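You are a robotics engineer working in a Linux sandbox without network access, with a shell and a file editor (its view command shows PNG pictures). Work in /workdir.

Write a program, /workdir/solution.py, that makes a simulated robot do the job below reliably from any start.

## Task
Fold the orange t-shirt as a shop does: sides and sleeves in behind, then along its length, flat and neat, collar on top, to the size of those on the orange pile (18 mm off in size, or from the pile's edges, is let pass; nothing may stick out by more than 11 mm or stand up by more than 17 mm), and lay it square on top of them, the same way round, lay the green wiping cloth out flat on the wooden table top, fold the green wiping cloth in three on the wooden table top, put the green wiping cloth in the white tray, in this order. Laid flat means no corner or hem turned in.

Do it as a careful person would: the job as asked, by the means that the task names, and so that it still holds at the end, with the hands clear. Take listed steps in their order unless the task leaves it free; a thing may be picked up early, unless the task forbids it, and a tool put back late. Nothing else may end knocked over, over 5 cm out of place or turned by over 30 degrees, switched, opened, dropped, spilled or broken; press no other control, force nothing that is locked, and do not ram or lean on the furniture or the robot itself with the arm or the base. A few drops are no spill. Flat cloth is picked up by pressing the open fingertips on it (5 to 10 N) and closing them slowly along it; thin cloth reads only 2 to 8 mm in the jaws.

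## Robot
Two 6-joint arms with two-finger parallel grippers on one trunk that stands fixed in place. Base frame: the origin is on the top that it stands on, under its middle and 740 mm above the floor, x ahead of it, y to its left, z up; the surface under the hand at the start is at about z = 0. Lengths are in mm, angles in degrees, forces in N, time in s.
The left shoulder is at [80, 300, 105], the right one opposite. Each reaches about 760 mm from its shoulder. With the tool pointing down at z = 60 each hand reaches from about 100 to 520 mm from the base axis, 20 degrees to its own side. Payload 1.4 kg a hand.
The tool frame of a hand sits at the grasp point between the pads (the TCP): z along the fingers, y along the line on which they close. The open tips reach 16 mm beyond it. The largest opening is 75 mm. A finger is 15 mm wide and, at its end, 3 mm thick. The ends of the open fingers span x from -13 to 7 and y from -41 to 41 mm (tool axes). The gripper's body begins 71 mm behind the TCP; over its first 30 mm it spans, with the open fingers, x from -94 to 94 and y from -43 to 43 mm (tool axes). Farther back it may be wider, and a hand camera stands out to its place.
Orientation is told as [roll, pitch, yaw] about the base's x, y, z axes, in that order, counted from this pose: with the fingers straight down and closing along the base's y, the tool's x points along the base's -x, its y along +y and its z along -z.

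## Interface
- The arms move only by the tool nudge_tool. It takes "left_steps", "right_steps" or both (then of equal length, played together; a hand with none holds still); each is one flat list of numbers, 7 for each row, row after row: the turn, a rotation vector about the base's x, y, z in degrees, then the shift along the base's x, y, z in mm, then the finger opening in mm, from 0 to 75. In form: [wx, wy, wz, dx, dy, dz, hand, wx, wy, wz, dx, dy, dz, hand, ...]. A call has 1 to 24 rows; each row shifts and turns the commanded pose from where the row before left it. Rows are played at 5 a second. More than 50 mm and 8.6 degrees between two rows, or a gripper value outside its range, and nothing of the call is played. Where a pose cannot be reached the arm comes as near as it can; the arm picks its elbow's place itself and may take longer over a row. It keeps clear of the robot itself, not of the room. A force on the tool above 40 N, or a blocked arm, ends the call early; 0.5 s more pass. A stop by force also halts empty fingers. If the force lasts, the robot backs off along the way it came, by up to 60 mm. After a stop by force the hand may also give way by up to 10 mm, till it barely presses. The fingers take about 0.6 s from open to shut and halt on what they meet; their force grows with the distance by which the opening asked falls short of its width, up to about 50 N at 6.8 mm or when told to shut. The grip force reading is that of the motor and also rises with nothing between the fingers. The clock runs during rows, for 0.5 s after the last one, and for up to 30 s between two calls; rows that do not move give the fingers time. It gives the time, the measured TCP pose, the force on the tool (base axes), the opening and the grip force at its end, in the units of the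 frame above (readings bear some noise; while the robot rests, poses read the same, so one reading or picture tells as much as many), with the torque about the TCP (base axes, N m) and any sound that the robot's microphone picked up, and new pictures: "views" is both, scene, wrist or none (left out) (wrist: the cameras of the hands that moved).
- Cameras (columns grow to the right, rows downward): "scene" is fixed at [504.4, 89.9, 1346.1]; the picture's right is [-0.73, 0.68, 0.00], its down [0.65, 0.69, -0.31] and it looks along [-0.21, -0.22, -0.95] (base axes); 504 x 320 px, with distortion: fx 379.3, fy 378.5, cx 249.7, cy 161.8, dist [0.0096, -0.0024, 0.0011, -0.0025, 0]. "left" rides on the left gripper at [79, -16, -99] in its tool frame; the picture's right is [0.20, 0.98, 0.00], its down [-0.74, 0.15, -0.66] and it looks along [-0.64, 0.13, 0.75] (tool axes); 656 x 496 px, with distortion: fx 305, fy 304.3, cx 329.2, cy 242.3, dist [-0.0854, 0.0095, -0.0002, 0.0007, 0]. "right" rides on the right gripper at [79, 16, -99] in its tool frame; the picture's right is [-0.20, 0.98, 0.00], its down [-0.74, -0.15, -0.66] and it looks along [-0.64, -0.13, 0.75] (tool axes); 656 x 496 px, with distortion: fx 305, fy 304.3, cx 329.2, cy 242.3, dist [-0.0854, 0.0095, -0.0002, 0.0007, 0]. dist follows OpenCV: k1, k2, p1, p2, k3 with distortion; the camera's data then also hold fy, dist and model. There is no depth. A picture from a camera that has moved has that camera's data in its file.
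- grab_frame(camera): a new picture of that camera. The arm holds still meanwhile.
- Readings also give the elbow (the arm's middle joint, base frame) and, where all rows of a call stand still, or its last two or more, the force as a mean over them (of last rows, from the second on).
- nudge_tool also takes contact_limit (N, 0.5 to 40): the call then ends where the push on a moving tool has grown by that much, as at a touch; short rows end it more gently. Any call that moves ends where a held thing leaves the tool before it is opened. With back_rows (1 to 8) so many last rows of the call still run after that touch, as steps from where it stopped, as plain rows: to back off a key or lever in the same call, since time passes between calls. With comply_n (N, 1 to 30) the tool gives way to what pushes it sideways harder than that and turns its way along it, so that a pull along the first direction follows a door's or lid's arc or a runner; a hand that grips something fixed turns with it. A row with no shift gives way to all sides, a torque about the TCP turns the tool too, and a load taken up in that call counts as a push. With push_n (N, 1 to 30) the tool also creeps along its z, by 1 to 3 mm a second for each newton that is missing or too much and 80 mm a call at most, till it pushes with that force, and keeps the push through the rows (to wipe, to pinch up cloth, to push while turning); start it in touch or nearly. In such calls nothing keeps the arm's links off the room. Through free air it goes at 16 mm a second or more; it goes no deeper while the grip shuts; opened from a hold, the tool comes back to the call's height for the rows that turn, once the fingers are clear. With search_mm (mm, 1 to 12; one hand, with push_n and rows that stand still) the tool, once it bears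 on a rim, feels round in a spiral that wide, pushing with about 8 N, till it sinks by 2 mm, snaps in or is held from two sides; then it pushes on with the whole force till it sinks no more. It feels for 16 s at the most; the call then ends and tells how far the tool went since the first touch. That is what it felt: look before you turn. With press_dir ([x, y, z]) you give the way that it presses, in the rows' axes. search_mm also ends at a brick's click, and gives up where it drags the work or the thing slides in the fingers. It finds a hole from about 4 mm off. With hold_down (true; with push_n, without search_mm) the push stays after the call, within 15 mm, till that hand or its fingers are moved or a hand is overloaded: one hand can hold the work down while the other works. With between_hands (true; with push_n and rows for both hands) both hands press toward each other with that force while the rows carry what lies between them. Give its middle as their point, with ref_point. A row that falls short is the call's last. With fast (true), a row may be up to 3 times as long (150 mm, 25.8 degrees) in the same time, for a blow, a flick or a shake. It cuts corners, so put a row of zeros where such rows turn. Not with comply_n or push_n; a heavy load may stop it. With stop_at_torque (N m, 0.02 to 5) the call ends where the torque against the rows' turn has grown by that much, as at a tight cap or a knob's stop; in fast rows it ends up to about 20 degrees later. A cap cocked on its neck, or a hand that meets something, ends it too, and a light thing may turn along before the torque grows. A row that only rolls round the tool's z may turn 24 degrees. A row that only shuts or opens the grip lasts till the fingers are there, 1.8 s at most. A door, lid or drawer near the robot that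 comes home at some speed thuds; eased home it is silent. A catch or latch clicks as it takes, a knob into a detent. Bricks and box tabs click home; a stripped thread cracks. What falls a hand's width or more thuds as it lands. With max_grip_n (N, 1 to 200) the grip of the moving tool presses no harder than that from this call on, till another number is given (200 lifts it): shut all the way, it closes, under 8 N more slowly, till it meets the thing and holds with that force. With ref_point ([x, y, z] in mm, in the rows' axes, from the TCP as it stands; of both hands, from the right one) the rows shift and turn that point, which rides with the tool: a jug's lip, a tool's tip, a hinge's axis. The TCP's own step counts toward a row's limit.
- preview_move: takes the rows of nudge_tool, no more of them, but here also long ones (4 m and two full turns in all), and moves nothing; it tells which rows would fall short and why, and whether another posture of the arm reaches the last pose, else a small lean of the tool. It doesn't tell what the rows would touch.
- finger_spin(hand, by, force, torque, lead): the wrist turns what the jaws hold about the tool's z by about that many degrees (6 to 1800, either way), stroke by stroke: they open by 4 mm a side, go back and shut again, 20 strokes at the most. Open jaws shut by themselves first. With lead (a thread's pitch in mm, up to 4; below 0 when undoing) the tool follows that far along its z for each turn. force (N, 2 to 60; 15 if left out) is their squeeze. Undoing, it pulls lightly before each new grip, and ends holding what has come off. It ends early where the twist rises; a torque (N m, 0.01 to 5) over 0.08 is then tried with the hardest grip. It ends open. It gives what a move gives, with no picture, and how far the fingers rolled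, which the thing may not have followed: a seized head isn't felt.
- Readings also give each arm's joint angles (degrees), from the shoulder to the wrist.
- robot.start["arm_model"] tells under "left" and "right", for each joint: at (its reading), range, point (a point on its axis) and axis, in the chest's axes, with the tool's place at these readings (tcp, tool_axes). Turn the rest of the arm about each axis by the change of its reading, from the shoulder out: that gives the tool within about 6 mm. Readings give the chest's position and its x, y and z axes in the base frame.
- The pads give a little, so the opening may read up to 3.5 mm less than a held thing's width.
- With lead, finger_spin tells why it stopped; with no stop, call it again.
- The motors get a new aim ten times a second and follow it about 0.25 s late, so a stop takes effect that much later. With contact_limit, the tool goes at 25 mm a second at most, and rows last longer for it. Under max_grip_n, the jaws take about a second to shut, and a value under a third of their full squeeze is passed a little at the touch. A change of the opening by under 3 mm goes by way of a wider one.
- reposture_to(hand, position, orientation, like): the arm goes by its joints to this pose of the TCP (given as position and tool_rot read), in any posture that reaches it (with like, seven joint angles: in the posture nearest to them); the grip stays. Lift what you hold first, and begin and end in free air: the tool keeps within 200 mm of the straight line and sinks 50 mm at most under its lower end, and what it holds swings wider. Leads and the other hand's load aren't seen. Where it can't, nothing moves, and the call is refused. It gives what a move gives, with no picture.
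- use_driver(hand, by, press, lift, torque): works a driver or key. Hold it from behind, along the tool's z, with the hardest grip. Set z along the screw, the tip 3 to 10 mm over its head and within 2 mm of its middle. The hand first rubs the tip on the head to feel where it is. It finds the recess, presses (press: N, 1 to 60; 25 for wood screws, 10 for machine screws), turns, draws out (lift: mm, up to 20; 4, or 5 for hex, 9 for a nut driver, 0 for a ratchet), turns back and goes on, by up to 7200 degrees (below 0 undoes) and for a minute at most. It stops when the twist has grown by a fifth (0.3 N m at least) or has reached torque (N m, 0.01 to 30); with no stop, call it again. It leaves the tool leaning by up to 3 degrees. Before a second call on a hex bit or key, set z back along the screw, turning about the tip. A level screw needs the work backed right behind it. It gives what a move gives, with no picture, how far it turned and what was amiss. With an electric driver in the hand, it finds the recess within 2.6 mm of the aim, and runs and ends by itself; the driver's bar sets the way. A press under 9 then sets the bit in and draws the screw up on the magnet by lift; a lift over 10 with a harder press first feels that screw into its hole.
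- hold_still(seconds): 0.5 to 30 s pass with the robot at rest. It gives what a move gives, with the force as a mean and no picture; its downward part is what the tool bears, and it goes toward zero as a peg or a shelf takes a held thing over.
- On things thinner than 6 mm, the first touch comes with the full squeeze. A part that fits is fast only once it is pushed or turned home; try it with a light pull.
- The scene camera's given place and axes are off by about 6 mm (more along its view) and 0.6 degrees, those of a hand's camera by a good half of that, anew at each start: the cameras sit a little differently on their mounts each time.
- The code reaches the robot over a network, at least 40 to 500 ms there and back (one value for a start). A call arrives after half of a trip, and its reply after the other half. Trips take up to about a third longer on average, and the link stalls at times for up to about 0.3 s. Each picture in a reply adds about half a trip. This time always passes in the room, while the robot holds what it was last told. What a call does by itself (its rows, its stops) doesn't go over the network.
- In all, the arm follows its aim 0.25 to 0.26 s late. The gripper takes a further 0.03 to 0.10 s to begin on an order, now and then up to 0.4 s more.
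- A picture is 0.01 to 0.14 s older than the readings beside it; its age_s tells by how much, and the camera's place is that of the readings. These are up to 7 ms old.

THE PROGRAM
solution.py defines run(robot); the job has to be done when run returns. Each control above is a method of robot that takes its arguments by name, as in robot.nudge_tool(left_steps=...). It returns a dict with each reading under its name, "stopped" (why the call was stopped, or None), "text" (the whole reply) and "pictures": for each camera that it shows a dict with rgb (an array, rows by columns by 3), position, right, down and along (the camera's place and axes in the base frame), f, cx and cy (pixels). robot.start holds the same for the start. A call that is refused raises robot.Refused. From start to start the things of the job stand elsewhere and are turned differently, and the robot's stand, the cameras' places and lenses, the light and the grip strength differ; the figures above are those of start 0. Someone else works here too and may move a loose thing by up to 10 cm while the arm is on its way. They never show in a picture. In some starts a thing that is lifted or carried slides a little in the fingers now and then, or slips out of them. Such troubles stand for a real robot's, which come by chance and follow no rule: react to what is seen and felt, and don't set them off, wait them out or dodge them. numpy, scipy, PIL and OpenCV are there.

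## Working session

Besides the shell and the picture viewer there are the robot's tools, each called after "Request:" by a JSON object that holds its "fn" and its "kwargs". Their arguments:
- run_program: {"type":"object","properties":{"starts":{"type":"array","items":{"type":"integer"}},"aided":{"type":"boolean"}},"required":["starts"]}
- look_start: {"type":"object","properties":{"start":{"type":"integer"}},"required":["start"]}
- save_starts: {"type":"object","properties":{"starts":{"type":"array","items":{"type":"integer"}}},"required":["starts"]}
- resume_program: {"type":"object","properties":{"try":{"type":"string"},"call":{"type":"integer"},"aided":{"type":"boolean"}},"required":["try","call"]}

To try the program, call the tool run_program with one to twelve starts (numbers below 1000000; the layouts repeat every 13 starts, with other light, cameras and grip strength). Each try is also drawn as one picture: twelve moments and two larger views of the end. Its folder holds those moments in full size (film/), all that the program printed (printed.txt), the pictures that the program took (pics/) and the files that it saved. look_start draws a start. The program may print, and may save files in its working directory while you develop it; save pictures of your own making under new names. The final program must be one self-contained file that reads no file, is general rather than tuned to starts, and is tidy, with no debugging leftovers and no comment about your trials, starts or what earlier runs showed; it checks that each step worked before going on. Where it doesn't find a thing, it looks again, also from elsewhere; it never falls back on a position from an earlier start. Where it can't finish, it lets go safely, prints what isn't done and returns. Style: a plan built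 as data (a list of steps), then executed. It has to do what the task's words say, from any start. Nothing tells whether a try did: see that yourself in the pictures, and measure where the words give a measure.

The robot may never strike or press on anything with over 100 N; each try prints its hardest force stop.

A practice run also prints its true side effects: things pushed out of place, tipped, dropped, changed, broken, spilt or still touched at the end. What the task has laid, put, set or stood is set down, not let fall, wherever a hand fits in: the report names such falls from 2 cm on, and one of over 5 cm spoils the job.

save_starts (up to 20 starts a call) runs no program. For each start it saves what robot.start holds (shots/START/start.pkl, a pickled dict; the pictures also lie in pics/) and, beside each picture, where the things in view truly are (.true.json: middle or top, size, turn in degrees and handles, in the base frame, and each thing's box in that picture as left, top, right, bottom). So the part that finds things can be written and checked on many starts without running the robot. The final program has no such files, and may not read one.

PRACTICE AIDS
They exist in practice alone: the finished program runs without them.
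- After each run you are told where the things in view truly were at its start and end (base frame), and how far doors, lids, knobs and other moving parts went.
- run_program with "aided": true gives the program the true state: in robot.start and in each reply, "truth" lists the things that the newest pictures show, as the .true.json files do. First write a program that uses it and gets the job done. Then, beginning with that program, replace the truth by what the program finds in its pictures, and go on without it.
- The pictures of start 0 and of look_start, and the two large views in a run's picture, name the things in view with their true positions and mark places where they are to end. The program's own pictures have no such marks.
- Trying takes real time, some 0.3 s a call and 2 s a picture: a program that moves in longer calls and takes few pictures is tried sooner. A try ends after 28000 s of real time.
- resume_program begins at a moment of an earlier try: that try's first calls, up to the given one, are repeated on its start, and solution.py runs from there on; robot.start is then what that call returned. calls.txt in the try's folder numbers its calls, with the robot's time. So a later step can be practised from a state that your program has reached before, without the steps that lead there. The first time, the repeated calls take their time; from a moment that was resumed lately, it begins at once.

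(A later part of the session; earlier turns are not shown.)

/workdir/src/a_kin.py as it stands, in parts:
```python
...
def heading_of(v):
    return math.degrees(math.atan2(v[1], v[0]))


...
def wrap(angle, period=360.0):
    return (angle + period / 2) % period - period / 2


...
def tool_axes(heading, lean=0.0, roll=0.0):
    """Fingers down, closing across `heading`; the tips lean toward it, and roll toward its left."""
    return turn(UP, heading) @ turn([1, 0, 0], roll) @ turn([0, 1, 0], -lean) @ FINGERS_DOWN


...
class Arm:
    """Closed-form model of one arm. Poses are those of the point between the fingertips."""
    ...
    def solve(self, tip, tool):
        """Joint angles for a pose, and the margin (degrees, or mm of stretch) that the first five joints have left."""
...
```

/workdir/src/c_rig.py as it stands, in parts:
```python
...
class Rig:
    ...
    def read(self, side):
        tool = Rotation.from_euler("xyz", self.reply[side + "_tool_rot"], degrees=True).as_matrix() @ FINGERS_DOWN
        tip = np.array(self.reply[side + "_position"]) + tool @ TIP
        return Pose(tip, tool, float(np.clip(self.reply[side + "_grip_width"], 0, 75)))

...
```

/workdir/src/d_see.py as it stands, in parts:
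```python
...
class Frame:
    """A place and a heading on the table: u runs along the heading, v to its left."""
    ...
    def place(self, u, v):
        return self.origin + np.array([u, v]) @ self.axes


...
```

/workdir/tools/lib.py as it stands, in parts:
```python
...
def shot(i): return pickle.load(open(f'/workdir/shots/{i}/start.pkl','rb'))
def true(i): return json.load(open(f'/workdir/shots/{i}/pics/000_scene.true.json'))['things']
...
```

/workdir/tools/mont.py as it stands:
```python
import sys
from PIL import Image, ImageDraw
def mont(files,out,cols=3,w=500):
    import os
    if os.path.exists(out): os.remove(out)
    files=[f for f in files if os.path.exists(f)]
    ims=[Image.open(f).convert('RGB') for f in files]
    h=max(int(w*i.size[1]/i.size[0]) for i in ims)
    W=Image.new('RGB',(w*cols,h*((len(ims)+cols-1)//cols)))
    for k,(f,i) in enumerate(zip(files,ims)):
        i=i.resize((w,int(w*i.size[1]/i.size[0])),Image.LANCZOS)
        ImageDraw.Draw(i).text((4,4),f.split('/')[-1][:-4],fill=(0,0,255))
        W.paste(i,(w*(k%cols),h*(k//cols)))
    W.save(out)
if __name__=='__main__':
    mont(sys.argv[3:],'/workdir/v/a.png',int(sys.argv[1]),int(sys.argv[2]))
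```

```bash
        stop = rig.travel(goals)
        show(rig, "survey")  #dev
        check(stop is None, stop)
        sightings = {side: sight(rig, side, self.block.colour) for side in SIDES}
        align(self.block, list(sightings.values()))
        log("block", self.block.pose, [t for t in rig.reply.get("truth", []) if t["name"].startswith(("folded", "white"))][:1])  #dev
        for side, sighting in sightings.items():
            learn(rig, side, sighting)
            self.shifts[side] = sighting.shift
        rig.travel({side: rig.pose(side, 0.75 * goal.tip[:2] + 0.25 * rig.arms[side].base[:2] + [0, -100], 170, None) for side, goal in goals.items()})


def hand_over(rig, grips, frame, length, berth, overhang, dip, drop):
    """Lifts a folded cloth by its far fold till it hangs, and lays it on the berth from the near edge on."""
    local = {side: frame.local(grip.jaws) * [1, 1.03] for side, grip in grips.items()}
    hang = length / 2 + np.mean([at[0] for at in local.values()])
    log("jaws", local, "hang", round(hang))  #dev

    def lifted(side, share, z):
        grip = grips[side]
        spin = wrap(grip.heading - frame.heading)
        tool = held_tool(side, frame.heading, spin + (berth.spins[side] - spin) * share, berth.tilts[side] * share)
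        return rig.tilted(side, grip.pose.tip[:2] - 0.6 * hang * share ** 2 * along(frame.heading), z, tool, 0)

    def laid(side, u, z):
        return berth.pose(rig, side, local[side][0] - hang + u, local[side][1], z)

    high = berth.top + hang + 45
    carry(rig, {side: [lifted(side, share, 15 + share * hang) for share in (0.25, 0.5, 0.75, 1)] + [lifted(side, 1, high)]
                for side in grips}, speed=170)
    snap(rig, "hang"); [wrist(rig, s, "hang") for s in grips]  #dev
    carry(rig, {side: [laid(side, -overhang, hang + 40)] for side in grips}, speed=200)
    path = [(4 - overhang, hang - dip), (15, hang - dip - 10)]
    path += [tuple(p) for p in np.linspace(path[-1], (hang - dip - 5, drop + 4), 6)[1:]] + [(hang, drop)]
    carry(rig, {side: [laid(side, u, z) for u, z in path] for side in grips}, speed=130)
    settle(rig, {side: laid(side, hang, drop) for side in grips})
    snap(rig, "laid", z=berth.top); [wrist(rig, s, "laid") for s in grips]  #dev
EOF
python3 - <<'EOF'
s=open('/workdir/src/f_shirt.py').read()
def sub(a,b):
    global s
    assert a in s,a
    s=s.replace(a,b,1)
def cut(a,b):
    global s
    i=s.index(a); j=s.index(b,i) if b else len(s); s=s[:i]+s[j:]
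sub('''STRIP_Z, PACKET_Z = 9.0, 13.0
HANDED = {"left": 1, "right": -1}''','''STRIP_Z, PACKET_Z = 7.0, 10.0''')
sub("self.shirt_at = self.axis = self.green = None","self.shirt_at = self.axis = self.green_at = None")
cut("def side_of(","def fold_edge(")
cut("def side_grips(","def fold_length(")
cut("def stack(",None)
sub('''    wood = TABLE.draw(picture, picture.wood.astype(np.uint8), pile.level, cv2.INTER_NEAREST) > 0
    pile.search(inside, wood & ~inside,''','''    pile.search(inside, picture.mapped(picture.wood, pile.level) & ~inside,''')
sub('''    side = "right"
    for _ in range(4):''','''    for _ in range(4):''')
sub("near > 182 and","near > 192 and")
sub("< 200:\n            goal","< 208:\n            goal")
i=s.index("        start, end = (rig.offsets.to_arm(side, f.place(*spot))"); j=s.index("        job.shirt_at = goal.place")
s=s[:i]+'''        slide(rig, "right", job.axis.place(*spot), goal.place(*spot), goal.heading - frame.heading)\n'''+s[j:]
sub("height=120.0, spin=70.0, tilt=35.0","height=100.0, spin=75.0, tilt=30.0")
sub("grips = side_grips(strip, frame, bite, 22)","grips = side_grips(strip, frame, -1, bite, 30)")
sub("spin * min(1, 2 * t), tilt * min(1, 4 * t))","HANDED[side] * spin * min(1, 2 * t), tilt * min(1, 4 * t))")
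sub("ease(t), z, tool, 0)\n\n    carry(rig, {side: [pose(side, t)","ease(t), z, tool, 0, job.pile_top + 14 if side == \"left\" else 14)\n\n    carry(rig, {side: [pose(side, t)")
sub("(16 if gain < 1 else drop)","drop + 7 * (gain < 1)")
sub("z + 10 + 6 * t + 0.38","z + 10 + (drop - 3) * t + 0.38")
sub("def turn_round(rig, job, bite=32, lift=10.0):","def turn_round(rig, job, bite=32, lift=10.0, final=384.0):")
sub("radius, goal, final = 170.0, np.array([385.0, -215.0]), 368.0","radius, goal = 170.0, np.array([378.0, min(-200.0, job.pile.pose[1] - 325)])")
s+='''def draw_near(rig, job, goal=(385.0, -185.0)):
    packet = find_shirt(rig, job, PACKET_Z)
    frame, length, width = box_frame(packet, job.axis.heading)
    spot = frame.place(-0.2 * length, 0)
    slide(rig, "right", spot, spot - (frame.origin[0] - goal[0]) * frame.axes[0], thickness=6)
    job.shirt_at = np.array(goal)


def stack(rig, job, mode="side", bite=24, back=22, skew=-30, spins=(10, -62), tilts=(20, 0), drop=22, ways=(90, -110)):
    """Both hands lift the packet by its fold and lay it on the pile."""
    packet = find_shirt(rig, job, PACKET_Z)
    frame, length, width = box_frame(packet, job.axis.heading)
    log("packet", frame.origin, round(frame.heading, 1), round(length), round(width))  #dev
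    berth = Berth(job.pile, job.pile_top, 26, dict(zip(SIDES, spins)), dict(zip(SIDES, tilts)))
    berth.survey(rig, 100, 75)
    if mode == "side":
        grips = side_grips(packet, frame, 1, bite, back, (0, skew))
    else:
        grips = {}
        for side, sign in ({"left": 0} if mode == "one" else HANDED).items():
            edge = on_edge(frame.place(length / 2, sign * (width / 2 - back)), frame.heading)(packet.outline)
            grips[side] = Grip(edge, frame.heading, bite, frame.heading + berth.spins[side])
    pinch(rig, packet, grips, 6.0)
    hand_over(rig, grips, frame, length, berth, 35, 22, drop)
    let_go(rig, {side: job.pile.frame.heading + way for side, way in zip(grips, ways)})
    rig.travel({s: rig.pose(s, job.pile.frame.place(-110, g * 130), 190, None, 70) for s, g in HANDED.items()}); [wrist(rig, s, "done") for s in SIDES]  #dev
'''
open('/workdir/src/f_shirt.py','w').write(s)
EOF
cat > src/g_green.py <<'EOF'


# --------------------------------------------------------- the green cloth

CLOTH_LONG, CLOTH_SHORT = 375.0, 245.0
CLOTH_AREA = CLOTH_LONG * CLOTH_SHORT
MAT = Frame((402.0, -215.0), 11.0)
TRAY_OUTLINE = ((90, 155), (-90, 155))
G = dict(inset=20.0, bite=28.0, outside=0.0, force=6.0, drop=10.0, prefer="diag", spin=1.0, roll=45.0, unpinch=False)


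class Tip:
    """A convex point of an outline; `square` says from 0 to 1 how much it looks like one of the cloth's own corners."""

    def __init__(self, xy, normal, angle=90.0, square=1.0):
        self.xy, self.normal, self.angle, self.square = xy, normal, angle, square


def tips_of(patch):
    ring = ndimage.gaussian_filter1d(patch.outline, 1.2, axis=0, mode="wrap")
    run = np.r_[0, np.cumsum(np.linalg.norm(np.diff(ring, axis=0), axis=1))]

    def at(offset):
        return np.column_stack([np.interp(run + offset, run, ring[:, k], period=run[-1] + 2) for k in (0, 1)])

    def angle(a, b):
        return np.degrees(np.arccos(np.clip((a * b).sum(1) / np.linalg.norm(a, axis=1) / np.linalg.norm(b, axis=1), -1, 1)))

    near, wide = angle(at(22) - ring, at(-22) - ring), angle(at(50) - at(10), at(-50) - at(-10))
    sharp = np.where(patch.distance((at(22) + at(-22)) / 2) < 0, near, 180)
    middle = (at(40) + at(-40)) / 2
    tips = []
    for k in np.nonzero((sharp < 145) & (sharp == ndimage.minimum_filter1d(sharp, 25, mode="wrap")))[0]:
        square = math.exp(-(max(wide[k] - 92, 0) / 20) ** 2 - (max(85 - wide[k], 0) / 50) ** 2 - (max(near[k] - 106, 0) / 10) ** 2)
        tips.append(Tip(ring[k], heading_of(ring[k] - middle[k]), near[k], square))
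    return tips


def green_in(rig, picture):
    report(rig, picture, "green wiping cloth", 4)  #dev
    found = picture.patches("green", 3.0, 4000)
    check(found, "the green cloth is not in sight")
    log("green", found[0].centre, found[0].area, [(t.xy.round().tolist(), round(t.angle), round(t.square, 2)) for t in tips_of(found[0])])  #dev
    return found[0]


def find_green(rig, job):
    """Looks at the green cloth with the right arm swung away from it."""
    def aside():
        return job.green_at is None or job.green_at[1] < -470

    for _ in range(2):
        was_aside = aside()
        rig.park({**PARKED, "right": 35.0} if was_aside else PARKED)
        cloth = green_in(rig, rig.look("scene"))
        job.green_at = cloth.centre
        if aside() == was_aside:
            break
    return cloth


def tip_grips(rig, side, tip, prefer=None, outside=None):
    """The pinches on a tip that the arm can make, as (cost, grip), cheapest first."""
    arm, found = rig.arms[side], []
    start = tip.xy - G["inset"] * along(tip.normal)
    radial = arm.outward(start)
    for heading in radial + np.arange(-112.5, 113, 7.5):
        skew = wrap(heading + 90 - tip.normal, 180)
        grip = Grip(start, tip.normal + skew, G["bite"], wrap(heading), at_tip(tip.xy, tip.normal, G["inset"]),
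                    outside=G["outside"] if outside is None else outside)
        jaws = rig.offsets.to_arm(side, grip.jaws)
        if abs(skew) > 50 or np.linalg.norm(jaws - arm.base[:2]) < 140 + 50 * max(math.cos(math.radians(heading - radial)), 0):
            continue
        for grip.lean in np.arange(0, 45, 4.0):
            poses = [arm.solve(at_height(jaws, z), tool_axes(heading, grip.lean)) for z in (5, HOVER + 5)]
            if all(room > 5 and abs(q[5]) < 114 for q, room in poses):
                wish = skew if prefer is None else wrap(grip.normal - prefer)
                found.append((abs(wish) + 0.9 * grip.lean + 0.1 * abs(heading - radial), grip))
                break
    return sorted(found, key=lambda choice: choice[0])


def pair_grips(rig, tips, prefer):
    """The best pinches on a tip for each hand that keep the arms apart, and their cost; (None, inf) if there are none."""
    choices = [[(cost, grip, rig.skeleton(side, Pose(at_height(grip.jaws, 20), tool_axes(grip.heading, grip.lean))))
                for cost, grip in tip_grips(rig, side, tips[side], prefer[side])] for side in SIDES]
    for left, right in sorted(((a, b) for a in choices[0] for b in choices[1]), key=lambda pair: pair[0][0] + pair[1][0]):
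        if spatial.distance.cdist(left[2], right[2]).min() > 128:
            return {"left": left[1], "right": right[1]}, left[0] + right[0]
    return None, math.inf


def best_pair(rig, cloth):
    """Grips on the two tips that most likely end one free edge, and that edge's length; None if no pair is promising."""
    tips, pairs = tips_of(cloth), []
    for left, right in ((a, b) for a in tips for b in tips if a is not b):
        line = Frame(right.xy, heading_of(left.xy - right.xy))
        span, local = np.linalg.norm(left.xy - right.xy), line.local(cloth.outline)
        slant = wrap(line.heading - 90 - MAT.heading)
        edge = min((CLOTH_SHORT, CLOTH_LONG), key=lambda size: abs(span + 15 - size))
        if -110 < slant < 60 and -70 < span - edge < 18:
            overhang = min(local[:, 1].max(), -local[:, 1].min())
            hollow = cloth.distance(np.linspace(left.xy, right.xy, 9)).max()
            worth = (left.square + right.square + math.exp(-((span - edge + 8) / 30) ** 2) + 0.6 * (edge == CLOTH_SHORT)
                     - overhang / 50 - hollow / 50 - abs(slant) / 400)
            pairs.append((worth, left, right, edge, line.heading))
    for worth, left, right, edge, heading in sorted(pairs, key=lambda pair: -pair[0])[:4]:
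        prefer = {"left": heading, "right": heading + 180} if G["prefer"] == "side" else dict.fromkeys(SIDES)
        grips, cost = pair_grips(rig, {"left": left, "right": right}, prefer)
        log("pair", left.xy, right.xy, edge, round(worth, 2), cost)  #dev
        if grips and worth > 1.0:
            return grips, edge
    return None


def lay_by_two(rig, grips, way, depth, first, last, middle, width):
    """Lifts the cloth between both hands till it hangs free, then draws it out along the mat from `first` to `last`."""
    starts = {side: rig.aim[side].tip[:2] for side in SIDES}
    across, centre = starts["left"] - starts["right"], (starts["left"] + starts["right"]) / 2
    slant = wrap(heading_of(across) - 90 - MAT.heading)
    spins = {side: np.clip(wrap(grip.heading - slant - MAT.heading), -60, 60) for side, grip in grips.items()}
    for side, sign in HANDED.items():
        spins[side] = sign * min(sign * spins[side], 20)

    def poses(centre, z, share, span):
        frame = Frame(centre, MAT.heading + slant * (1 - share))
        return {side: rig.tilted(side, frame.place(0, sign * span / 2), z,
                                 tool_axes(grips[side].heading * (1 - share) + (MAT.heading + spins[side]) * share), 0)
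                for side, sign in HANDED.items()}

    top, held = rig.offsets.to_arm("right", MAT.place(first, middle)), np.linalg.norm(across)
    rise = [poses(centre + (top - centre) * ease(t), 25 + (depth + 10) * min(1, 1.4 * t) ** 0.8, ease(t), held + (width - held) * t)
            for t in np.linspace(0, 1, 9)[1:]]
    carry(rig, {side: [row[side] for row in rise] for side in SIDES}, speed=300)
    snap(rig, "hang"); [wrist(rig, s, "hang") for s in SIDES]  #dev
    floor = G["drop"] + max(rig.contact(side, MAT.place(last, middle + sign * width / 2)) for side, sign in HANDED.items())
    fall = [poses(top + (last - first) * t * MAT.axes[0], floor + (depth + 12 - floor) * (1 - t) ** 1.1, 1, width)
            for t in np.linspace(0, 1, 11)[1:]]
    carry(rig, {side: [row[side] for row in fall] for side in SIDES}, speed=240)
    [wrist(rig, s, "laid") for s in SIDES]  #dev
    ways = {side: MAT.heading + 90 - way * (90 - 45 * sign) for side, sign in HANDED.items()}
    if G["unpinch"]:
        return unpinch(rig, ways)
    let_go(rig, ways)


def unpinch(rig, ways, opening=30.0):
    """Presses the fingers on the table and opens them there, the outer one drawing the tuck flat."""
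    paths = {}
    for side, way in ways.items():
        here = rig.aim[side]
        heading = heading_of(here.tool[:2, 1]) - 90
        low = rig.pose(side, here.tip[:2], rig.contact(side, here.tip), heading, 0)
        outer = low.tool[:, 1] * np.sign(low.tool[:2, 1] @ along(way))
        wide = low.shifted(outer * opening / 2, opening)
        paths[side] = [low, rig.pressing(side, low, 3.0), rig.pressing(side, wide, 3.0), wide.shifted(15 * UP), wide.shifted(60 * UP)]
    rig.move(paths, grip_speed=40, speed=120)
    show(rig, "free", ways)  #dev


def trail(rig, cloth, grip):
    """The right hand hangs the cloth from a grip and trails it over the table. Gives the cloth's tail end."""
    pinch(rig, cloth, {"right": grip}, G["force"], sure=False)
    length = math.hypot(CLOTH_LONG, CLOTH_SHORT)
    first, last = np.array([330.0, -50.0]), np.array([330.0, -480.0])
    rig.move({"right": [rig.pose("right", grip.pose.tip[:2], 120, grip.heading, 0)]}, speed=300)
    stop = rig.travel({"right": rig.pose("right", (grip.pose.tip[:2] + [420, -220]) / 2, length - 60, None, 0)})
    stop = stop or rig.travel({"right": rig.pose("right", first, length - 10, None, 0)})
    check(stop is None, stop)
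    carry(rig, {"right": [rig.pose("right", first + (last - first) * t, 16 + (length - 26) * (1 - t) ** 1.2, None, 0)
                          for t in np.linspace(0, 1, 9)[1:]]}, speed=300)
    grip.heading = rig.arms["right"].outward(last)
    kite = green_in(rig, rig.look("scene"))
    head = rig.read("right").tip[:2] + rig.offsets.at("right", last)[0]
    end = kite.outline[np.argmax(np.linalg.norm(kite.outline - head, axis=1))]
    behind = kite.points[np.linalg.norm(kite.points - end, axis=1) < 55].mean(axis=0)
    log("tail", end, round(np.linalg.norm(end - head)))  #dev
    return kite, head, Tip(end, heading_of(end - behind))


def open_up(rig, cloth):
    """Gets hold of two opposite corners, each the tail end of the trailed cloth, and lays it out hanging from that diagonal."""
    choices = [(tip, *options[0]) for tip in tips_of(cloth) if tip.xy[1] > -700
               for options in [tip_grips(rig, "right", tip, outside=18.0)] if options]
    check(choices, "no tip of the green cloth is within reach")
    grip = min(choices, key=lambda c: c[0].angle - 0.25 * np.linalg.norm(c[0].xy - cloth.centre) + 0.1 * c[1])[2]
    for again in (True, True, False):
        cloth, head, tail = trail(rig, cloth, grip)
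        if np.linalg.norm(tail.xy - head) > 355 or not again:
            break
        let_go(rig, {"right": -90})
        options = tip_grips(rig, "right", tail)
        check(options, "the green cloth's tail is out of reach")
        grip = options[0][1]
    options = tip_grips(rig, "left", tail)
    check(options, "the green cloth's tail is out of reach")
    other = options[0][1]
    pinch(rig, cloth, {"left": other}, G["force"])
    width = np.linalg.norm(other.jaws - head)
    lay_by_two(rig, {"left": other, "right": grip}, 1, 225, -150, 100, 105 - width / 2, width + 4)


def spread(rig, cloth, grips, edge):
    """Hangs the cloth from the two corners of one edge and draws it out flat."""
    pinch(rig, cloth, grips, G["force"])
    a, b = grips["left"].jaws, grips["right"].jaws
    way = -np.sign(Frame(b, heading_of(a - b) - 90).local(cloth.centre)[0])
    span, depth = np.linalg.norm(a - b), CLOTH_AREA / edge - 20
    first, last = (-155, depth - 140) if way > 0 else (depth - 105, -150)
    lay_by_two(rig, grips, way, depth, first, last, (CLOTH_SHORT - edge) / 2, span + 4)


def lies_flat(cloth):
    frame, length, width = box_frame(cloth, MAT.heading)
    corners = np.array([frame.place(u * length / 2, v * width / 2) for u in (-1, 1) for v in (-1, 1)])
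    log("flat?", frame.origin, round(frame.heading), round(length), round(width), round(cloth.area / CLOTH_AREA, 3), cloth.distance(corners))  #dev
    return length > width + 60 and cloth.area > 0.95 * length * width and cloth.area > 0.93 * CLOTH_AREA and cloth.distance(corners).max() < 11


def lay_flat(rig, job, rounds=6):
    for _ in range(rounds):
        cloth = find_green(rig, job)
        if cloth.area > 0.8 * CLOTH_AREA and lies_flat(cloth):
            return
        pair = best_pair(rig, cloth) if cloth.area > 0.45 * CLOTH_AREA else None
        try:
            spread(rig, cloth, *pair) if pair else open_up(rig, cloth)
            job.green_at = MAT.origin
        except Setback as trouble:
            log("SETBACK", trouble)  #dev
            put_down(rig)
    raise Setback("the green cloth does not lie flat")


def fold_third(rig, job, way):
    """Folds the near third (way -1) over the middle one, or the far third (way +1) over both."""
    cloth = find_green(rig, job)
    frame, length, width = box_frame(cloth, MAT.heading)
    log("cloth", frame.origin, round(frame.heading), round(length), round(width))  #dev
    outward = frame.heading + 90 - 90 * way
    tips = {side: Tip(frame.place(way * length / 2, sign * width / 2), outward + 45 * way * sign) for side, sign in HANDED.items()}
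    grips, _ = pair_grips(rig, tips, dict.fromkeys(SIDES, outward))
    check(grips, "the corners of the green cloth are out of reach")
    pinch(rig, cloth, grips, G["force"])
    line = frame.place(way * (length / 2 - (length / 3 - 2 if way < 0 else length / 2 - 1)), 0)
    shift = np.clip(MAT.origin[0] - frame.origin[0], -90, 0) * frame.axes[0] * (way < 0)
    hinge = at_height(along(outward - 90), 0)

    def pose(side, t):
        grip = grips[side]
        flap = (grip.jaws - line) @ along(outward)
        spin = -2 * G["spin"] * wrap(grip.normal - outward)
        tool = turn(hinge, G["roll"] * min(1, 1.5 * ease(t))) @ tool_axes(grip.heading + spin * ease(t))
        xy = grip.pose.tip[:2] + shift - (2 * flap - 6) * ease(t) * along(outward)
        return rig.tilted(side, xy, rig.contact(side, xy) + 8 + 6 * t + 0.7 * flap * math.sin(math.pi * t), tool, 0)

    carry(rig, {side: [pose(side, t) for t in np.linspace(0, 1, 12)] for side in SIDES}, speed=150)
    settle(rig, {side: pose(side, 1) for side in SIDES})
    [wrist(rig, s, "laid") for s in SIDES]  #dev
    let_go(rig, dict.fromkeys(SIDES, outward + 180), 20, 45)


def find_tray(rig, picture):
    tray, xy = Block("white", TRAY_OUTLINE, 0.0, 25.0), TABLE.points()
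    white = picture.mapped(picture.score["white"] > 0, 20)
    reach = np.linalg.norm(xy - rig.arms["left"].base[:2], axis=2)
    share = tray.search(white & (xy[..., 0] > 90) & (xy[..., 1] < 440) & (reach < 600), picture.mapped(picture.wood, 20) & ~white, np.arange(-44, 45, 4))
    check(share > 0.35, "the tray is not in sight")
    align(tray, [Sighting(picture, "white")])
    return tray


def into_tray(rig, job):
    cloth = find_green(rig, job)
    frame, length, width = box_frame(cloth, MAT.heading)
    log("cloth", frame.origin, round(frame.heading), round(length), round(width))  #dev
    berth = Berth(find_tray(rig, rig.look("scene")), 4.0, 25, {"left": 0, "right": 0}, {"left": 15, "right": 15})
    berth.survey(rig, 45, 100)
    grips = side_grips(cloth, frame, 1, 26, 22)
    pinch(rig, cloth, grips, G["force"])
    hand_over(rig, grips, frame, length, berth, 10, 0, 12)
    let_go(rig, {side: berth.block.frame.heading + 90 * sign for side, sign in HANDED.items()}, 20, 10)
EOF
cat > src/e10.py <<'EOF'
def run(robot):
    rig=begin(robot); n=which(robot); job=Job()
    V={1:((9,20),dict(),None,dict()),
       2:((14,26),dict(),None,dict(bite=28,back=26,spins=(0,-70))),
       3:((12,18),dict(),None,dict(bite=22,back=18,skew=-15,spins=(10,-45))),
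       5:((12,22),dict(final=376),True,dict(mode='fold',bite=30,back=24,spins=(-50,-62),tilts=(0,0),ways=(90,-130))),
       10:((16,22),dict(final=376),True,dict(mode='fold',bite=26,back=24,spins=(-40,-70),tilts=(0,0),ways=(90,-90))),
       7:((9,26),dict(final=376),True,dict(mode='one',bite=32,spins=(-55,-62),tilts=(0,0),ways=(0,0)))}
    W={0:dict(),4:dict(outside=22),6:dict(prefer='side',outside=22,spin=.5),8:dict(prefer='side',drop=20,force=9),
       9:dict(unpinch=True,roll=25),11:dict(inset=14,bite=26,outside=18,force=9,drop=20,spin=.5)}
    if n in V:
        a,c,d,e=V[n]
        for f,kw in [(fold_side,dict(sign=1,drop=a[0])),(fold_side,dict(sign=-1,drop=a[1])),(swing_strip,{}),(fold_length,{}),(turn_round,c)]+[(draw_near,{})]*bool(d)+[(stack,e)]:
            if not attempt(rig,job,f,**kw): break
        rig.park(); report(rig,rig.look('scene'),'orange t-shirt',50)
    else:
        G.update(W[n]); dump(rig); attempt(rig,job,lay_flat,1,rounds=5)
        if find_green(rig,job).area>.8*CLOTH_AREA:
            for f,kw in ((fold_third,dict(way=-1)),(fold_third,dict(way=1)),(into_tray,{})):
                if not attempt(rig,job,f,**kw): break
            rig.park({'left':-60,'right':-85}); report(rig,rig.look('scene'),'green wiping cloth',10)
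EOF
python3 - <<'EOF'
s=open('/workdir/tools/mock.py').read()
s=s.replace("g=arm_gap(G,{d:Pose(s.tcp[d]+s.R[d]@TIP,s.R[d]) for d in SIDES})","g=spatial.distance.cdist(*[Rig.skeleton(G,d,Pose(s.tcp[d]+s.R[d]@TIP,s.R[d])) for d in SIDES]).min()")
i=s.index("for name in ('fold_side'")
s=s[:i]+'''for name in ('fold_side','swing_strip','fold_length','turn_round','draw_near','stack','open_up','spread','dump','fold_third','into_tray'):
    def wrapf(f):
        def g(*a,**k): step[0]=f.__name__; step[1:]=[a,k]; S['log']('>>',f.__name__); return f(*a,**k)
        g.__name__=f.__name__; return g
    if name in S: S[name]=wrapf(S[name])
def script(r,ev):
    st=step[0]; job=step[1][1] if len(step)>1 and len(step[1])>1 else None
    if st=='fold_side' and ev=='hold' and r.tcp['right'][2]>25:
        w.shirt=put(F0,np.vstack([STRIP,(HALF if step[2].get('sign',1)>0 else STRIP)[::-1]*[1,-1]]))
    if st=='open_up' and ev=='hold' and r.w['left']>1 and r.tcp['right'][1]<-440 and r.tcp['right'][0]>300 and r.tcp['right'][2]<40:
        w.green=np.array([(330,-490),(270,-290),(320,-150 if w.k==0 else -80),(390,-270)]); w.k+=1
    if ev!='free': return
    if st=='swing_strip' and not hasattr(w,'sw'):
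        w.sw=1; G=S['strip_goal'](step[1][0],job,495,203); w.F=Frame(G.place(11,0),G.heading); w.shirt=put(w.F,mir(STRIP)); w.sz=9
    if st=='fold_length': w.shirt=put(Frame(w.F.place(365,0),w.F.heading),box(244,212)); w.sz=13
    if st=='turn_round': w.shirt=put(Frame((462,min(-172,P['centre'][1]-297)),step[2].get('final',384)-7),box(244,212))
    if st=='draw_near': w.shirt=put(Frame((385,min(-190,P['centre'][1]-310)),9),box(244,212))
    if st=='dump': w.shirt=None
    if st=='stack': w.shirt=put(PF,box(244,212)); w.sz=54
    if st=='open_up' and r.tcp['left'][1]<100: w.green=put(MAT,[(115,150),(115,-298),(-90,-164),(-31,-74),(-90,16)])
    if st=='spread':
        w.m=getattr(w,'m',0)+1
        w.green=put(MAT,[(-175,-122),(-175,70),(-130,122),(200,122),(200,-122)]) if w.m==1 else put(Frame(MAT.place(50,0),12),box(375,245))
    if st=='fold_third':
        w.j=getattr(w,'j',0)+1; w.green=put(Frame(MAT.place(62,0),12),box(252,245)) if w.j==1 else put(Frame(MAT.place(0,0),12),box(128,245))
    if st=='into_tray': w.green=put(WF,box(245,128))
r=Robot(); t=time.process_time(); S['run'](r); print('clock',r.r['clock'],'cpu',time.process_time()-t)
'''
open('/workdir/tools/mock.py','w').write(s)
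EOF
tools/build.sh a_kin.py b_cam.py c_rig.py d_see.py e_hand.py f_shirt.py g_green.py dev.py e10.py; python3 tools/mock.py 2; grep -v "^reg\|^edge\|press\|shut\|held\|above" /tmp/mock/log.txt | cut -c1-220 | tail -42
```

```text
built
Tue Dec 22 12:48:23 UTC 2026
clock 124.69999999999997 cpu 4.7976053279999995
fold edge (np.float64(3.2395599061831346), np.float64(0.006154290387061806))
 15 carry    t=14.5 |r [ 355.6 -280.    18.8] err[ 0.  0. -0.] rot[-0. -0. -0.] F[-0.5  0.2 -0.6] w2.5 
 16 carry    t=15.4 |r [ 355.6 -280.    18.8] err[ 0.  0. -0.] rot[-0. -0. -0.] F[-0.5  0.2 -0.6] w2.5 
 17 free     t=17.5 |r [ 386.3 -332.7   73.8] err[0. 0. 0.] rot[-0.  0. -0.] F[-0.5  0.2 -0.6] w20.0 
STEP fold_side {'sign': -1, 'drop': 26} call 19
>> fold_side
 30 carry    t=32.3 |r [ 358.8 -235.9   37. ] err[ 0.  0. -0.] rot[0. 0. 0.] F[-0.5  0.2 -0.6] w2.5 
fold edge (np.float64(2.31875687270532), np.float64(0.004546069973967443))
 32 carry    t=33.2 |r [ 357.8 -231.1   37. ] err[ 0.  0. -0.] rot[0. 0. 0.] F[-0.5  0.2 -0.6] w2.5 
fold edge (np.float64(2.31875687270532), np.float64(0.004546069973967443))
 34 carry    t=34.1 |r [ 356.9 -225.    30. ] err[ 0.  0. -0.] rot[0. 0. 0.] F[-0.5  0.2 -0.6] w2.5 
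 35 carry    t=35.0 |r [ 356.9 -225.    30. ] err[ 0.  0. -0.] rot[0. 0. 0.] F[-0.5  0.2 -0.6] w2.5 
 36 free     t=37.1 |r [ 387.2 -172.1   85. ] err[0. 0. 0.] rot[0. 0. 0.] F[-0.5  0.2 -0.6] w20.0 
STEP swing_strip {} call 38
>> swing_strip
strip [ 206.  -248.5] 0.0 496 201 near 192 far 752 [[101, 101, 100, 100, 100, 102, 102], [101, 101, 102, 100, 102, 104, 102]]
strip [ 208.3 -273.3] 19.0 499 203 near 223 far 644 [[101, 104, 102, 103, 102, 102, 104], [102, 102, 102, 103, 103, 103, 103]]
STEP fold_length {} call 44
>> fold_length
SETBACK the cloth is not where it was seen
STEP fold_length {} call 48
>> fold_length
jaws {'left': array([31.1, 85.5]), 'right': array([ 31.5, -86. ])} -0.04796479657795061 85.76465392549176
 62 carry    t=65.9 |l [631.4 -37.7  32.2] err[ 0. -0.  0.] rot[-0. -0. -0.] F[-0.2 -0.6  0. ] w2.5 |r [ 689.1 -197.8   31.4] err[0. 0. 0.] rot[ 0.  0. -0.] F[-0.5  0.2 -0.6] w2.5 
 63 carry    t=66.8 |l [634.5 -37.4  32.2] err[ 0. -0.  0.] rot[-0. -0. -0.] F[-0.2 -0.6  0. ] w2.5 |r [ 689.1 -197.8   31.4] err[0. 0. 0.] rot[ 0.  0. -0.] F[-0.5  0.2 -0.6] w2.5 
clear [60, 43]
 67 free     t=68.9 |l [650.3  -5.1  87.2] err[ 0. -0.  0.] rot[ 0. -0. -0.] F[-0.2 -0.6  0. ] w22.0 |r [ 721.5 -213.6   86.4] err[ 0.  0. -0.] rot[ 0.  0. -0.] F[-0.5  0.2 -0.6] w22.0 
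STEP turn_round {} call 67
>> turn_round
packet [ 565.6 -151.1] 18.8 250 214
 79 carry    t=87.7 |r [ 533.3 -130.9   15.2] err[ 0.  0. -0.] rot[-0.  0.  0.] F[-0.5  0.2 -0.6] w2.5 
 81 free     t=89.8 |r [ 549.7 -123.5   70.2] err[0. 0. 0.] rot[-0.  0.  0.] F[-0.5  0.2 -0.6] w30.0 
STEP stack {'bite': 28, 'back': 26, 'spins': (0, -70)} call 81
>> stack
packet [ 461.8 -173. ] 17.0 250 214
 85 survey   t=98.7 |l [671.6 294.4 120.2] err[ 0. -0.  0.] rot[ 0.  0. -0.] F[-0.2 -0.6  0. ] w70.0 |r [679.2 144.8 123.7] err[ 0.  0. -0.] rot[-0.  0.  0.] F[-0.5  0.2 -0.6] w70.0 
block [566.  212.6   3.5] []
jaws {'left': array([97.7, 82.1]), 'right': array([ 98.3, -81.7])} hang 223
100 carry    t=110.8 |l [ 403.  -108.7  309.2] err[ 0. -0.  0.] rot[-0. -0. -0.] F[-0.2 -0.6  0. ] w2.5 |r [ 448.2 -257.4  309.2] err[0. 0. 0.] rot[ 0.  0. -0.] F[-0.5  0.2 -0.6] w2.5 
104 carry    t=113.5 |l [405.9 284.  308.2] err[ 0. -0.  0.] rot[-0. -0. -0.] F[-0.2 -0.6  0. ] w2.5 |r [412.5 122.3 311.2] err[ 0. -0.  0.] rot[ 0.  0. -0.] F[-0.5  0.2 -0.6] w2.5 
105 carry    t=117.6 |l [663.6 299.5  78.8] err[ 0. -0.  0.] rot[-0. -0. -0.] F[-0.2 -0.6  0. ] w2.5 |r [670.2 137.9  89.4] err[ 0. -0. -0.] rot[-0.  0. -0.] F[-0.5  0.2 -0.6] w2.5 
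109 free     t=119.7 |l [661.4 335.5 133.8] err[ 0. -0.  0.] rot[-0. -0. -0.] F[-0.2 -0.6  0. ] w22.0 |r [659.9 103.3 144.4] err[0. 0. 0.] rot[-0.  0. -0.] F[-0.5  0.2 -0.6] w22.0 
```

```bash
cd /workdir; for n in 1 3 5 7 10; do echo == $n; python3 tools/mock.py $n; grep  "!!\|SETB\|>> st\|>> dr" /tmp/mock/log.txt | cut -c1-200;  tail -3 /tmp/mock/log.txt | cut -c1-200| head -2; done; for n in 0 ; do echo == $n; python3 tools/mock.py $n; grep -v "^reg\|press\|shut\|held\|above" /tmp/mock/log.txt | cut -c1-200; done
```

```text
== 1
clock 123.9 cpu 4.296041494
SETBACK the cloth is not where it was seen
>> stack
104 carry    t=113.1 |l [348.4 220.9 311.2] err[0. 0. 0.] rot[-0.  0. -0.] F[0.  0.4 0.6] w2.5 |r [376.6  51.6 313.4] err[ 0.  0. -0.] rot[ 0.  0. -0.] F[ 0.   0.4 -0.1] w2.5 
105 carry    t=117.2 |l [606.  266.6  70. ] err[0. 0. 0.] rot[-0.  0.  0.] F[0.  0.4 0.6] w2.5 |r [634.2  97.3  73.1] err[0. 0. 0.] rot[ 0.  0. -0.] F[ 0.   0.4 -0.1] w2.5 
== 3
clock 121.59999999999998 cpu 4.3557300990000005
SETBACK the cloth is not where it was seen
>> stack
   !! {'pileleft': 32}
   !! {'pileleft': 18, 'lowleft': 11}
   !! {'pileleft': 38}
103 carry    t=110.4 |l [349.3 175.3 320.8] err[0. 0. 0.] rot[ 0. -0.  0.] F[-0.4  0.2  0.4] w2.5 |r [350.5  -1.5 322.1] err[ 0. -0.  0.] rot[ 0. -0. -0.] F[ 0.4 -1.   0.1] w2.5 
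104 carry    t=115.5 |l [620.4 180.9  70.5] err[0. 0. 0.] rot[0. 0. 0.] F[-0.4  0.2  0.4] w2.5 |r [621.6   4.1  71.8] err[ 0. -0.  0.] rot[ 0. -0. -0.] F[ 0.4 -1.   0.1] w2.5 
== 5
clock 112.6 cpu 4.159114526
SETBACK the cloth is not where it was seen
>> draw_near
>> stack
   !! {'gap': 109}
SETBACK the cloth is not where it was seen
   !! {'gap': 110}
>> stack
SETBACK the pile is not in sight
STEP stack {'mode': 'fold', 'bite': 30, 'back': 24, 'spins': (-50, -62), 'tilts': (0, 0), 'ways': (90, -130)} call 95
>> stack
== 7
clock 113.00000000000001 cpu 4.228475831
SETBACK the cloth is not where it was seen
>> draw_near
>> stack
   !! {'gap': 50}
SETBACK the cloth is not where it was seen
   !! {'gap': 46}
>> stack
   !! {'gap': 124}
SETBACK the pile is not in sight
>> stack
   !! {'gap': 124}
== 10
clock 112.49999999999997 cpu 4.219377548
SETBACK the cloth is not where it was seen
>> draw_near
>> stack
   !! {'gap': 94}
SETBACK the cloth is not where it was seen
   !! {'gap': 94}
>> stack
SETBACK the pile is not in sight
STEP stack {'mode': 'fold', 'bite': 26, 'back': 24, 'spins': (-40, -70), 'tilts': (0, 0), 'ways': (90, -90)} call 94
>> stack
== 0
clock 155.99999999999986 cpu 4.752563753
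>> dump
STEP lay_flat {'rounds': 5} call 6
green [ 222.7 -620.9] 22064.0 [([276.0, -555.0], 137, 0.0), ([190.0, -544.0], 139, 0.0), ([110.0, -606.0], 93, 0.95), ([250.0, -717.0], 105, 1.0), ([313.0, -648.0], 131, 0.0)]
>> open_up
edge right [ 129.6 -606.5] [ 126.6 -605.9] head -92 lean 0.0 normal 178
 20 carry    t=26.6 |r [ 330. -480.   16.] err[0. 0. 0.] rot[ 0. -0.  0.] F[-0.4 -0.2  0. ] w2.5 
green [ 328.6 -307.1] 21192.0 [([320.0, -155.0], 63, 0.59), ([330.0, -484.0], 38, 0.3), ([388.0, -268.0], 140, 0.0)]
tail [ 320. -154.] 326
 22 free     t=28.7 |r [ 330. -516.   71.] err[0. 0. 0.] rot[ 0. -0.  0.] F[-0.4 -0.2  0. ] w22.0 
edge right [ 322.2 -173.9] [ 322.5 -171.5] head 3 lean 0.0 normal 93
 34 carry    t=42.8 |r [ 330. -480.   16.] err[0. 0. 0.] rot[ 0. -0.  0.] F[-0.4 -0.2  0. ] w2.5 
green [ 328.3 -284. ] 25380.0 [([322.0, -86.0], 38, 0.31), ([330.0, -484.0], 38, 0.3)]
tail [322. -84.] 396
edge left [ 322.3 -104. ] [ 320.5 -103.1] head -5 lean 16.0 normal 85
 44 carry    t=51.8 |l [ 234.6 -139.5  260. ] err[ 0. -0.  0.] rot[ 0. -0. -0.] F[-0.5 -0.2  0.3] w2.5 |r [ 301.9 -485.8  260. ] err[0. 0. 0.] rot[0. 0. 0.] F[-0.4 -0.2  0. ] w2.5 
 48 carry    t=54.7 |l [480.  -91.8  17.5] err[ 0. -0. -0.] rot[-0. -0. -0.] F[-0.5 -0.2  0.3] w2.5 |r [ 547.3 -438.1   17.5] err[ 0.  0. -0.] rot[0. 0. 0.] F[-0.4 -0.2  0. ] w2.5 
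 51 free     t=56.8 |l [500.1 -61.9  72.5] err[ 0. -0.  0.] rot[-0.  0.  0.] F[-0.5 -0.2  0.3] w22.0 |r [ 577.2 -458.3   72.5] err[0. 0. 0.] rot[ 0. -0.  0.] F[-0.4 -0.2  0. ] w22.0 
green [ 451.5 -280.7] 60452.0 [([484.0, -48.0], 67, 0.76), ([313.0, -216.0], 101, 1.0), ([347.0, -392.0], 96, 1.0), ([566.0, -483.0], 73, 0.73)]
pair [484.  -48.5] [ 312.9 -216. ] 245.0 3.16 53.99165477550301
>> spread
edge left [478.3 -67.7] [481.3 -64.5] head -34 lean 28.0 normal 56
edge right [ 332.9 -216.6] [ 330.4 -217.5] head 84 lean 0.0 normal 174
 65 carry    t=70.7 |l [630.  -82.4 390. ] err[ 0. -0.  0.] rot[ 0.  0. -0.] F[-0.5 -0.2  0.3] w2.5 |r [ 663.3 -253.7  390. ] err[ 0. -0.  0.] rot[ 0.  0. -0.] F[-0.4 -0.2  0. ] w2.5 
 69 carry    t=75.4 |l [ 237.4 -158.7   16. ] err[ 0. -0. -0.] rot[-0.  0.  0.] F[-0.5 -0.2  0.3] w2.5 |r [ 270.7 -330.1   16. ] err[0. 0. 0.] rot[ 0.  0. -0.] F[-0.4 -0.2  0. ] w2.5 
 72 free     t=77.5 |l [ 207.5 -138.6   71. ] err[ 0. -0.  0.] rot[-0.  0.  0.] F[-0.5 -0.2  0.3] w22.0 |r [ 250.5 -359.9   71. ] err[0. 0. 0.] rot[ 0.  0. -0.] F[-0.4 -0.2  0. ] w22.0 
green [ 416.4 -213.6] 91300.0 [([572.0, -61.0], 101, 0.98), ([250.0, -123.0], 137, 0.0), ([216.0, -180.0], 138, 0.0), ([256.0, -367.0], 102, 1.0), ([619.0, -296.0], 97, 1.0)]
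flat? [ 413.9 -212.6] 11 379 243 0.994 [ 2.9 33.5  2.5  4.7]
pair [571.8 -60.9] [ 619.1 -295.8] 245.0 3.49 63.22873717058974
>> spread
edge left [560.9 -77.7] [563.5 -75.3] head -37 lean 40.0 normal 53
edge right [ 602.9 -284.1] [ 605.  -284.1] head 54 lean 20.0 normal -36
   !! {'pileleft': -4, 'lowleft': -5}
   !! {'lowleft': -9, 'pileleft': -9}
   !! {'lowleft': 7, 'pileleft': 40}
 86 carry    t=91.4 |l [ 234.1 -157.9  390. ] err[ 0. -0.  0.] rot[ 0.  0. -0.] F[-0.5 -0.2  0.3] w2.5 |r [ 268.  -332.4  390. ] err[0. 0. 0.] rot[ 0. -0. -0.] F[-0.4 -0.2  0. ] w2.5 
   !! {'pileleft': 17}
 90 carry    t=95.9 |l [597.3 -87.3  20.1] err[ 0. -0. -0.] rot[ 0.  0. -0.] F[-0.5 -0.2  0.3] w2.5 |r [ 631.2 -261.8   19.3] err[ 0.  0. -0.] rot[ 0.  0. -0.] F[-0.4 -0.2  0. ] w2.5 
   !! {'pileleft': 36}
 93 free     t=98.0 |l [617.5 -57.5  75.1] err[ 0. -0. -0.] rot[0. 0. 0.] F[-0.5 -0.2  0.3] w22.0 |r [ 661.1 -282.    74.3] err[0. 0. 0.] rot[ 0. -0. -0.] F[-0.4 -0.2  0. ] w22.0 
green [ 451.1 -205.7] 92728.0 [([608.0, -49.0], 101, 1.0), ([245.0, -126.0], 103, 1.0), ([294.0, -362.0], 97, 1.0), ([657.0, -284.0], 101, 1.0)]
flat? [ 451.1 -205.9] 12 378 244 1.009 [3.  2.8 3.6 2.1]
green [ 451.1 -205.7] 92728.0 [([608.0, -49.0], 101, 1.0), ([245.0, -126.0], 103, 1.0), ([294.0, -362.0], 97, 1.0), ([657.0, -284.0], 101, 1.0)]
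STEP fold_third {'way': -1} call 96
>> fold_third
green [ 451.1 -205.7] 92728.0 [([608.0, -49.0], 101, 1.0), ([245.0, -126.0], 103, 1.0), ([294.0, -362.0], 97, 1.0), ([657.0, -284.0], 101, 1.0)]
cloth [ 451.1 -205.9] 12 378 244
edge left [ 257.4 -136.4] [ 259.5 -135.2] head -81 lean 12.0 normal 189
edge right [ 302.2 -347.9] [ 302.5 -342.4] head -79 lean 0.0 normal 191
   !! {'pileleft': 47}
109 carry    t=110.9 |l [ 389.9 -108.4   20.6] err[ 0. -0. -0.] rot[ 0. -0. -0.] F[-0.5 -0.2  0.3] w2.5 |r [ 434.5 -312.9   18.3] err[ 0.  0. -0.] rot[ 0. -0.  0.] F[-0.4 -0.2  0. ] w2.5 
   !! {'pileleft': 45}
112 free     t=113.0 |l [439.7 -97.8  75.6] err[ 0. -0. -0.] rot[ 0. -0. -0.] F[-0.5 -0.2  0.3] w20.0 |r [ 484.4 -302.4   73.3] err[0. 0. 0.] rot[0. 0. 0.] F[-0.4 -0.2  0. ] w20.0 
STEP fold_third {'way': 1} call 112
>> fold_third
green [ 462.8 -203.2] 62340.0 [([558.0, -61.0], 108, 0.96), ([318.0, -112.0], 107, 0.99), ([370.0, -347.0], 111, 0.74), ([607.0, -294.0], 106, 1.0)]
cloth [ 463. -203.] 12 256 244
edge left [551.4 -73.3] [550.  -74.7] head -75 lean 40.0 normal 15
edge right [ 597.1 -284.5] [ 593.9 -285. ] head -73 lean 28.0 normal 17
   !! {'pileleft': 30}
   !! {'pileleft': -6, 'lowleft': -6}
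   !! {'lowleft': -11, 'pileleft': -11}
   !! {'lowleft': 6, 'pileleft': 23}
   !! {'pileleft': 44, 'gap': 119}
126 carry    t=126.3 |l [ 362.2 -113.8   20.4] err[ 0.  0. -0.] rot[0. 0. 0.] F[-0.5 -0.2  0.3] w2.5 |r [ 410.4 -322.7   18.1] err[0. 0. 0.] rot[-0.  0.  0.] F[-0.4 -0.2  0. ] w2.5 
   !! {'gap': 119}
129 free     t=128.2 |l [ 312.3 -124.6   75.4] err[ 0.  0. -0.] rot[-0.  0.  0.] F[-0.5 -0.2  0.3] w20.0 |r [ 360.6 -333.5   73.1] err[0. 0. 0.] rot[-0.  0.  0.] F[-0.4 -0.2  0. ] w20.0 
STEP into_tray {} call 129
>> into_tray
green [ 401.6 -214.7] 31916.0 [([436.0, -85.0], 105, 1.0), ([316.0, -108.0], 93, 1.0), ([370.0, -347.0], 100, 1.0), ([486.0, -320.0], 102, 1.0)]
cloth [ 402.  -214.8] 12 133 243
134 survey   t=134.5 |l [329.5 349.   77.2] err[0. 0. 0.] rot[-0.  0. -0.] F[-0.5 -0.2  0.3] w70.0 |r [284.7 154.7  80.3] err[0. 0. 0.] rot[-0.  0. -0.] F[-0.4 -0.2  0. ] w70.0 
block [263.7 268.8 -14.1] []
edge left [420.7 -84.2] [417.7 -86. ] head 12 lean None normal 102
edge right [ 470.3 -325.8] [ 468.6 -326.2] head 12 lean None normal -78
jaws {'left': array([41.3, 99.9]), 'right': array([ 42.9, -99.4])} hang 109
149 carry    t=145.0 |l [ 357.  -125.9  157.7] err[0. 0. 0.] rot[-0.  0. -0.] F[-0.5 -0.2  0.3] w2.5 |r [ 397.5 -313.5  157.7] err[ 0.  0. -0.] rot[-0.  0. -0.] F[-0.4 -0.2  0. ] w2.5 
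   !! {'gap': 125}
153 carry    t=148.5 |l [213.  381.9 155.2] err[0. 0. 0.] rot[ 0.  0. -0.] F[-0.5 -0.2  0.3] w2.5 |r [165.7 189.3 158.8] err[-0.  0.  0.] rot[-0.  0. -0.] F[-0.4 -0.2  0. ] w2.5 
   !! {'gap': 124}
154 carry    t=151.0 |l [328.  352.9  19.2] err[ 0. -0.  0.] rot[-0.  0. -0.] F[-0.5 -0.2  0.3] w2.5 |r [280.7 160.3  22.3] err[0. 0. 0.] rot[-0.  0. -0.] F[-0.4 -0.2  0. ] w2.5 
158 free     t=152.9 |l [332.  368.4  74.2] err[0. 0. 0.] rot[-0.  0. -0.] F[-0.5 -0.2  0.3] w20.0 |r [276.8 144.8  77.3] err[0. 0. 0.] rot[-0.  0. -0.] F[-0.4 -0.2  0. ] w20.0 
```

```bash
cd /workdir; cat > tools/t9.py <<'EOF'
exec(open('/workdir/tools/lib.py').read())
for i in range(13):
    T=true(i); W=[t for t in T if t['name']=='white tray'][0]; P=max([t for t in T if t['name'].startswith('folded')],key=lambda t:t['centre'][2])
    F=Frame(W['centre'][:2],wrap(W['yaw']-90,180)); PF=Frame(P['centre'][:2],P['yaw']-90)
    l=F.place(-68,88); r=F.place(-68,-112)
    print(i,F.origin,round(F.heading),'left',l,round(np.linalg.norm(l-[60,300])),round(heading_of(l-[60,300])),'right',r,round(np.linalg.norm(r-[60,300])),'pile corner',PF.place(-122,-108),PF.place(122,-100),'tray',F.place(90,-155),F.place(-90,-155))
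st=shot(0); a=Arm('left',st); print(a.limits,a.upper,a.fore,a.link,a.hand,a.offset,a.base)
for r in (90,110,130,150,170):
    for z in (20,150):
        print(r,z,[(ln,a.solve(np.array([60+r,300,z]),tool_axes(0,ln))[0][1:4].round().tolist(),round(a.solve(np.array([60+r,300,z]),tool_axes(0,ln))[1])) for ln in (0,-15,-30)])
EOF
python3 tools/t9.py; python3 tools/mont.py 2 656 start0/pics/000_left.png start0/pics/000_right.png
```

```text
0 [265. 266.] -14 left [220.3 367.8] 174 23 right [171.9 173.8] 169 pile corner [419.7  36.7] [662.9  14.9] tray [314.8  93.8] [140.2 137.4]
1 [258. 216.] 1 left [188.5 302.8] 129 1 right [192.  102.8] 237 pile corner [421.6  36.5] [660.5  86.7] tray [350.7  62.6] [170.7  59.5]
2 [258. 222.] 19 left [165.1 283.1] 106 -9 right [230.2  94. ] 267 pile corner [456.8  98.8] [700.1 119.5] tray [393.6 104.7] [223.4  46.1]
3 [240. 226.] 0 left [172. 314.] 113 7 right [172. 114.] 217 pile corner [394.9 -19.1] [638.7  -6.9] tray [330.  71.] [150.  71.]
4 [267. 240.] 13 left [180.9 310.4] 121 5 right [225.9 115.6] 248 pile corner [451.8  16.8] [694.7  41.8] tray [389.6 109.2] [214.2  68.7]
5 [290. 226.] 0 left [222. 314.] 163 5 right [222. 114.] 247 pile corner [463.8  16.7] [698.6  83.5] tray [380.  71.] [200.  71.]
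6 [251. 267.] -2 left [186.1 357.3] 139 24 right [179.1 157.4] 186 pile corner [394.8  90.8] [638.7  81.7] tray [335.5 109. ] [155.6 115.2]
7 [290. 226.] 0 left [222. 314.] 163 5 right [222. 114.] 247 pile corner [459.8  70.8] [702.7  95.8] tray [380.  71.] [200.  71.]
8 [240. 226.] 0 left [172. 314.] 113 7 right [172. 114.] 217 pile corner [379.9 101.9] [623.7 114.1] tray [330.  71.] [150.  71.]
9 [240. 226.] 0 left [172. 314.] 113 7 right [172. 114.] 217 pile corner [398.4  19.2] [638.1  65.3] tray [330.  71.] [150.  71.]
10 [290. 226.] 0 left [222. 314.] 163 5 right [222. 114.] 247 pile corner [444.1 103.9] [685.3 141.6] tray [380.  71.] [200.  71.]
11 [290. 226.] 0 left [222. 314.] 163 5 right [222. 114.] 247 pile corner [433.8  28.8] [676.7  53.8] tray [380.  71.] [200.  71.]
12 [290. 226.] 0 left [222. 314.] 163 5 right [222. 114.] 247 pile corner [430.8 110.8] [674.1 131.5] tray [380.  71.] [200.  71.]
[[-148.  173.]
 [ -88.  118.]
 [   2.  175.]
 [ -88.   88.]
 [   2.  178.]
 [-118.  118.]] 264.0783974504541 252.1818788097194 73.91898936780895 [ 41.    0.  182.3] 20.00099997500125 [ 60.2 300.2 105.1]
90 20 [(0, [-31.0, 147.0, 63.0], 25), (-15, [-11.0, 140.0, 66.0], 22), (-30, [6.0, 133.0, 71.0], 17)]
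90 150 [(0, [-30.0, 117.0, 93.0], -5), (-15, [-16.0, 114.0, 98.0], -10), (-30, [-4.0, 112.0, 102.0], -14)]
110 20 [(0, [-25.0, 144.0, 61.0], 27), (-15, [-7.0, 136.0, 65.0], 23), (-30, [10.0, 128.0, 72.0], 16)]
110 150 [(0, [-25.0, 115.0, 91.0], -3), (-15, [-12.0, 110.0, 97.0], -9), (-30, [0.0, 107.0, 102.0], -14)]
130 20 [(0, [-20.0, 141.0, 58.0], 30), (-15, [-2.0, 132.0, 65.0], 23), (-30, [14.0, 124.0, 73.0], 15)]
130 150 [(0, [-21.0, 112.0, 89.0], -1), (-15, [-8.0, 107.0, 96.0], -8), (-30, [5.0, 103.0, 102.0], -14)]
150 20 [(0, [-15.0, 138.0, 57.0], 31), (-15, [2.0, 128.0, 65.0], 23), (-30, [18.0, 118.0, 74.0], 14)]
150 150 [(0, [-17.0, 110.0, 87.0], 1), (-15, [-3.0, 103.0, 95.0], -7), (-30, [9.0, 98.0, 103.0], -15)]
170 20 [(0, [-10.0, 134.0, 56.0], 32), (-15, [6.0, 123.0, 65.0], 23), (-30, [22.0, 113.0, 75.0], 13)]
170 150 [(0, [-13.0, 106.0, 86.0], 2), (-15, [1.0, 99.0, 95.0], -7), (-30, [13.0, 93.0, 104.0], -16)]
```

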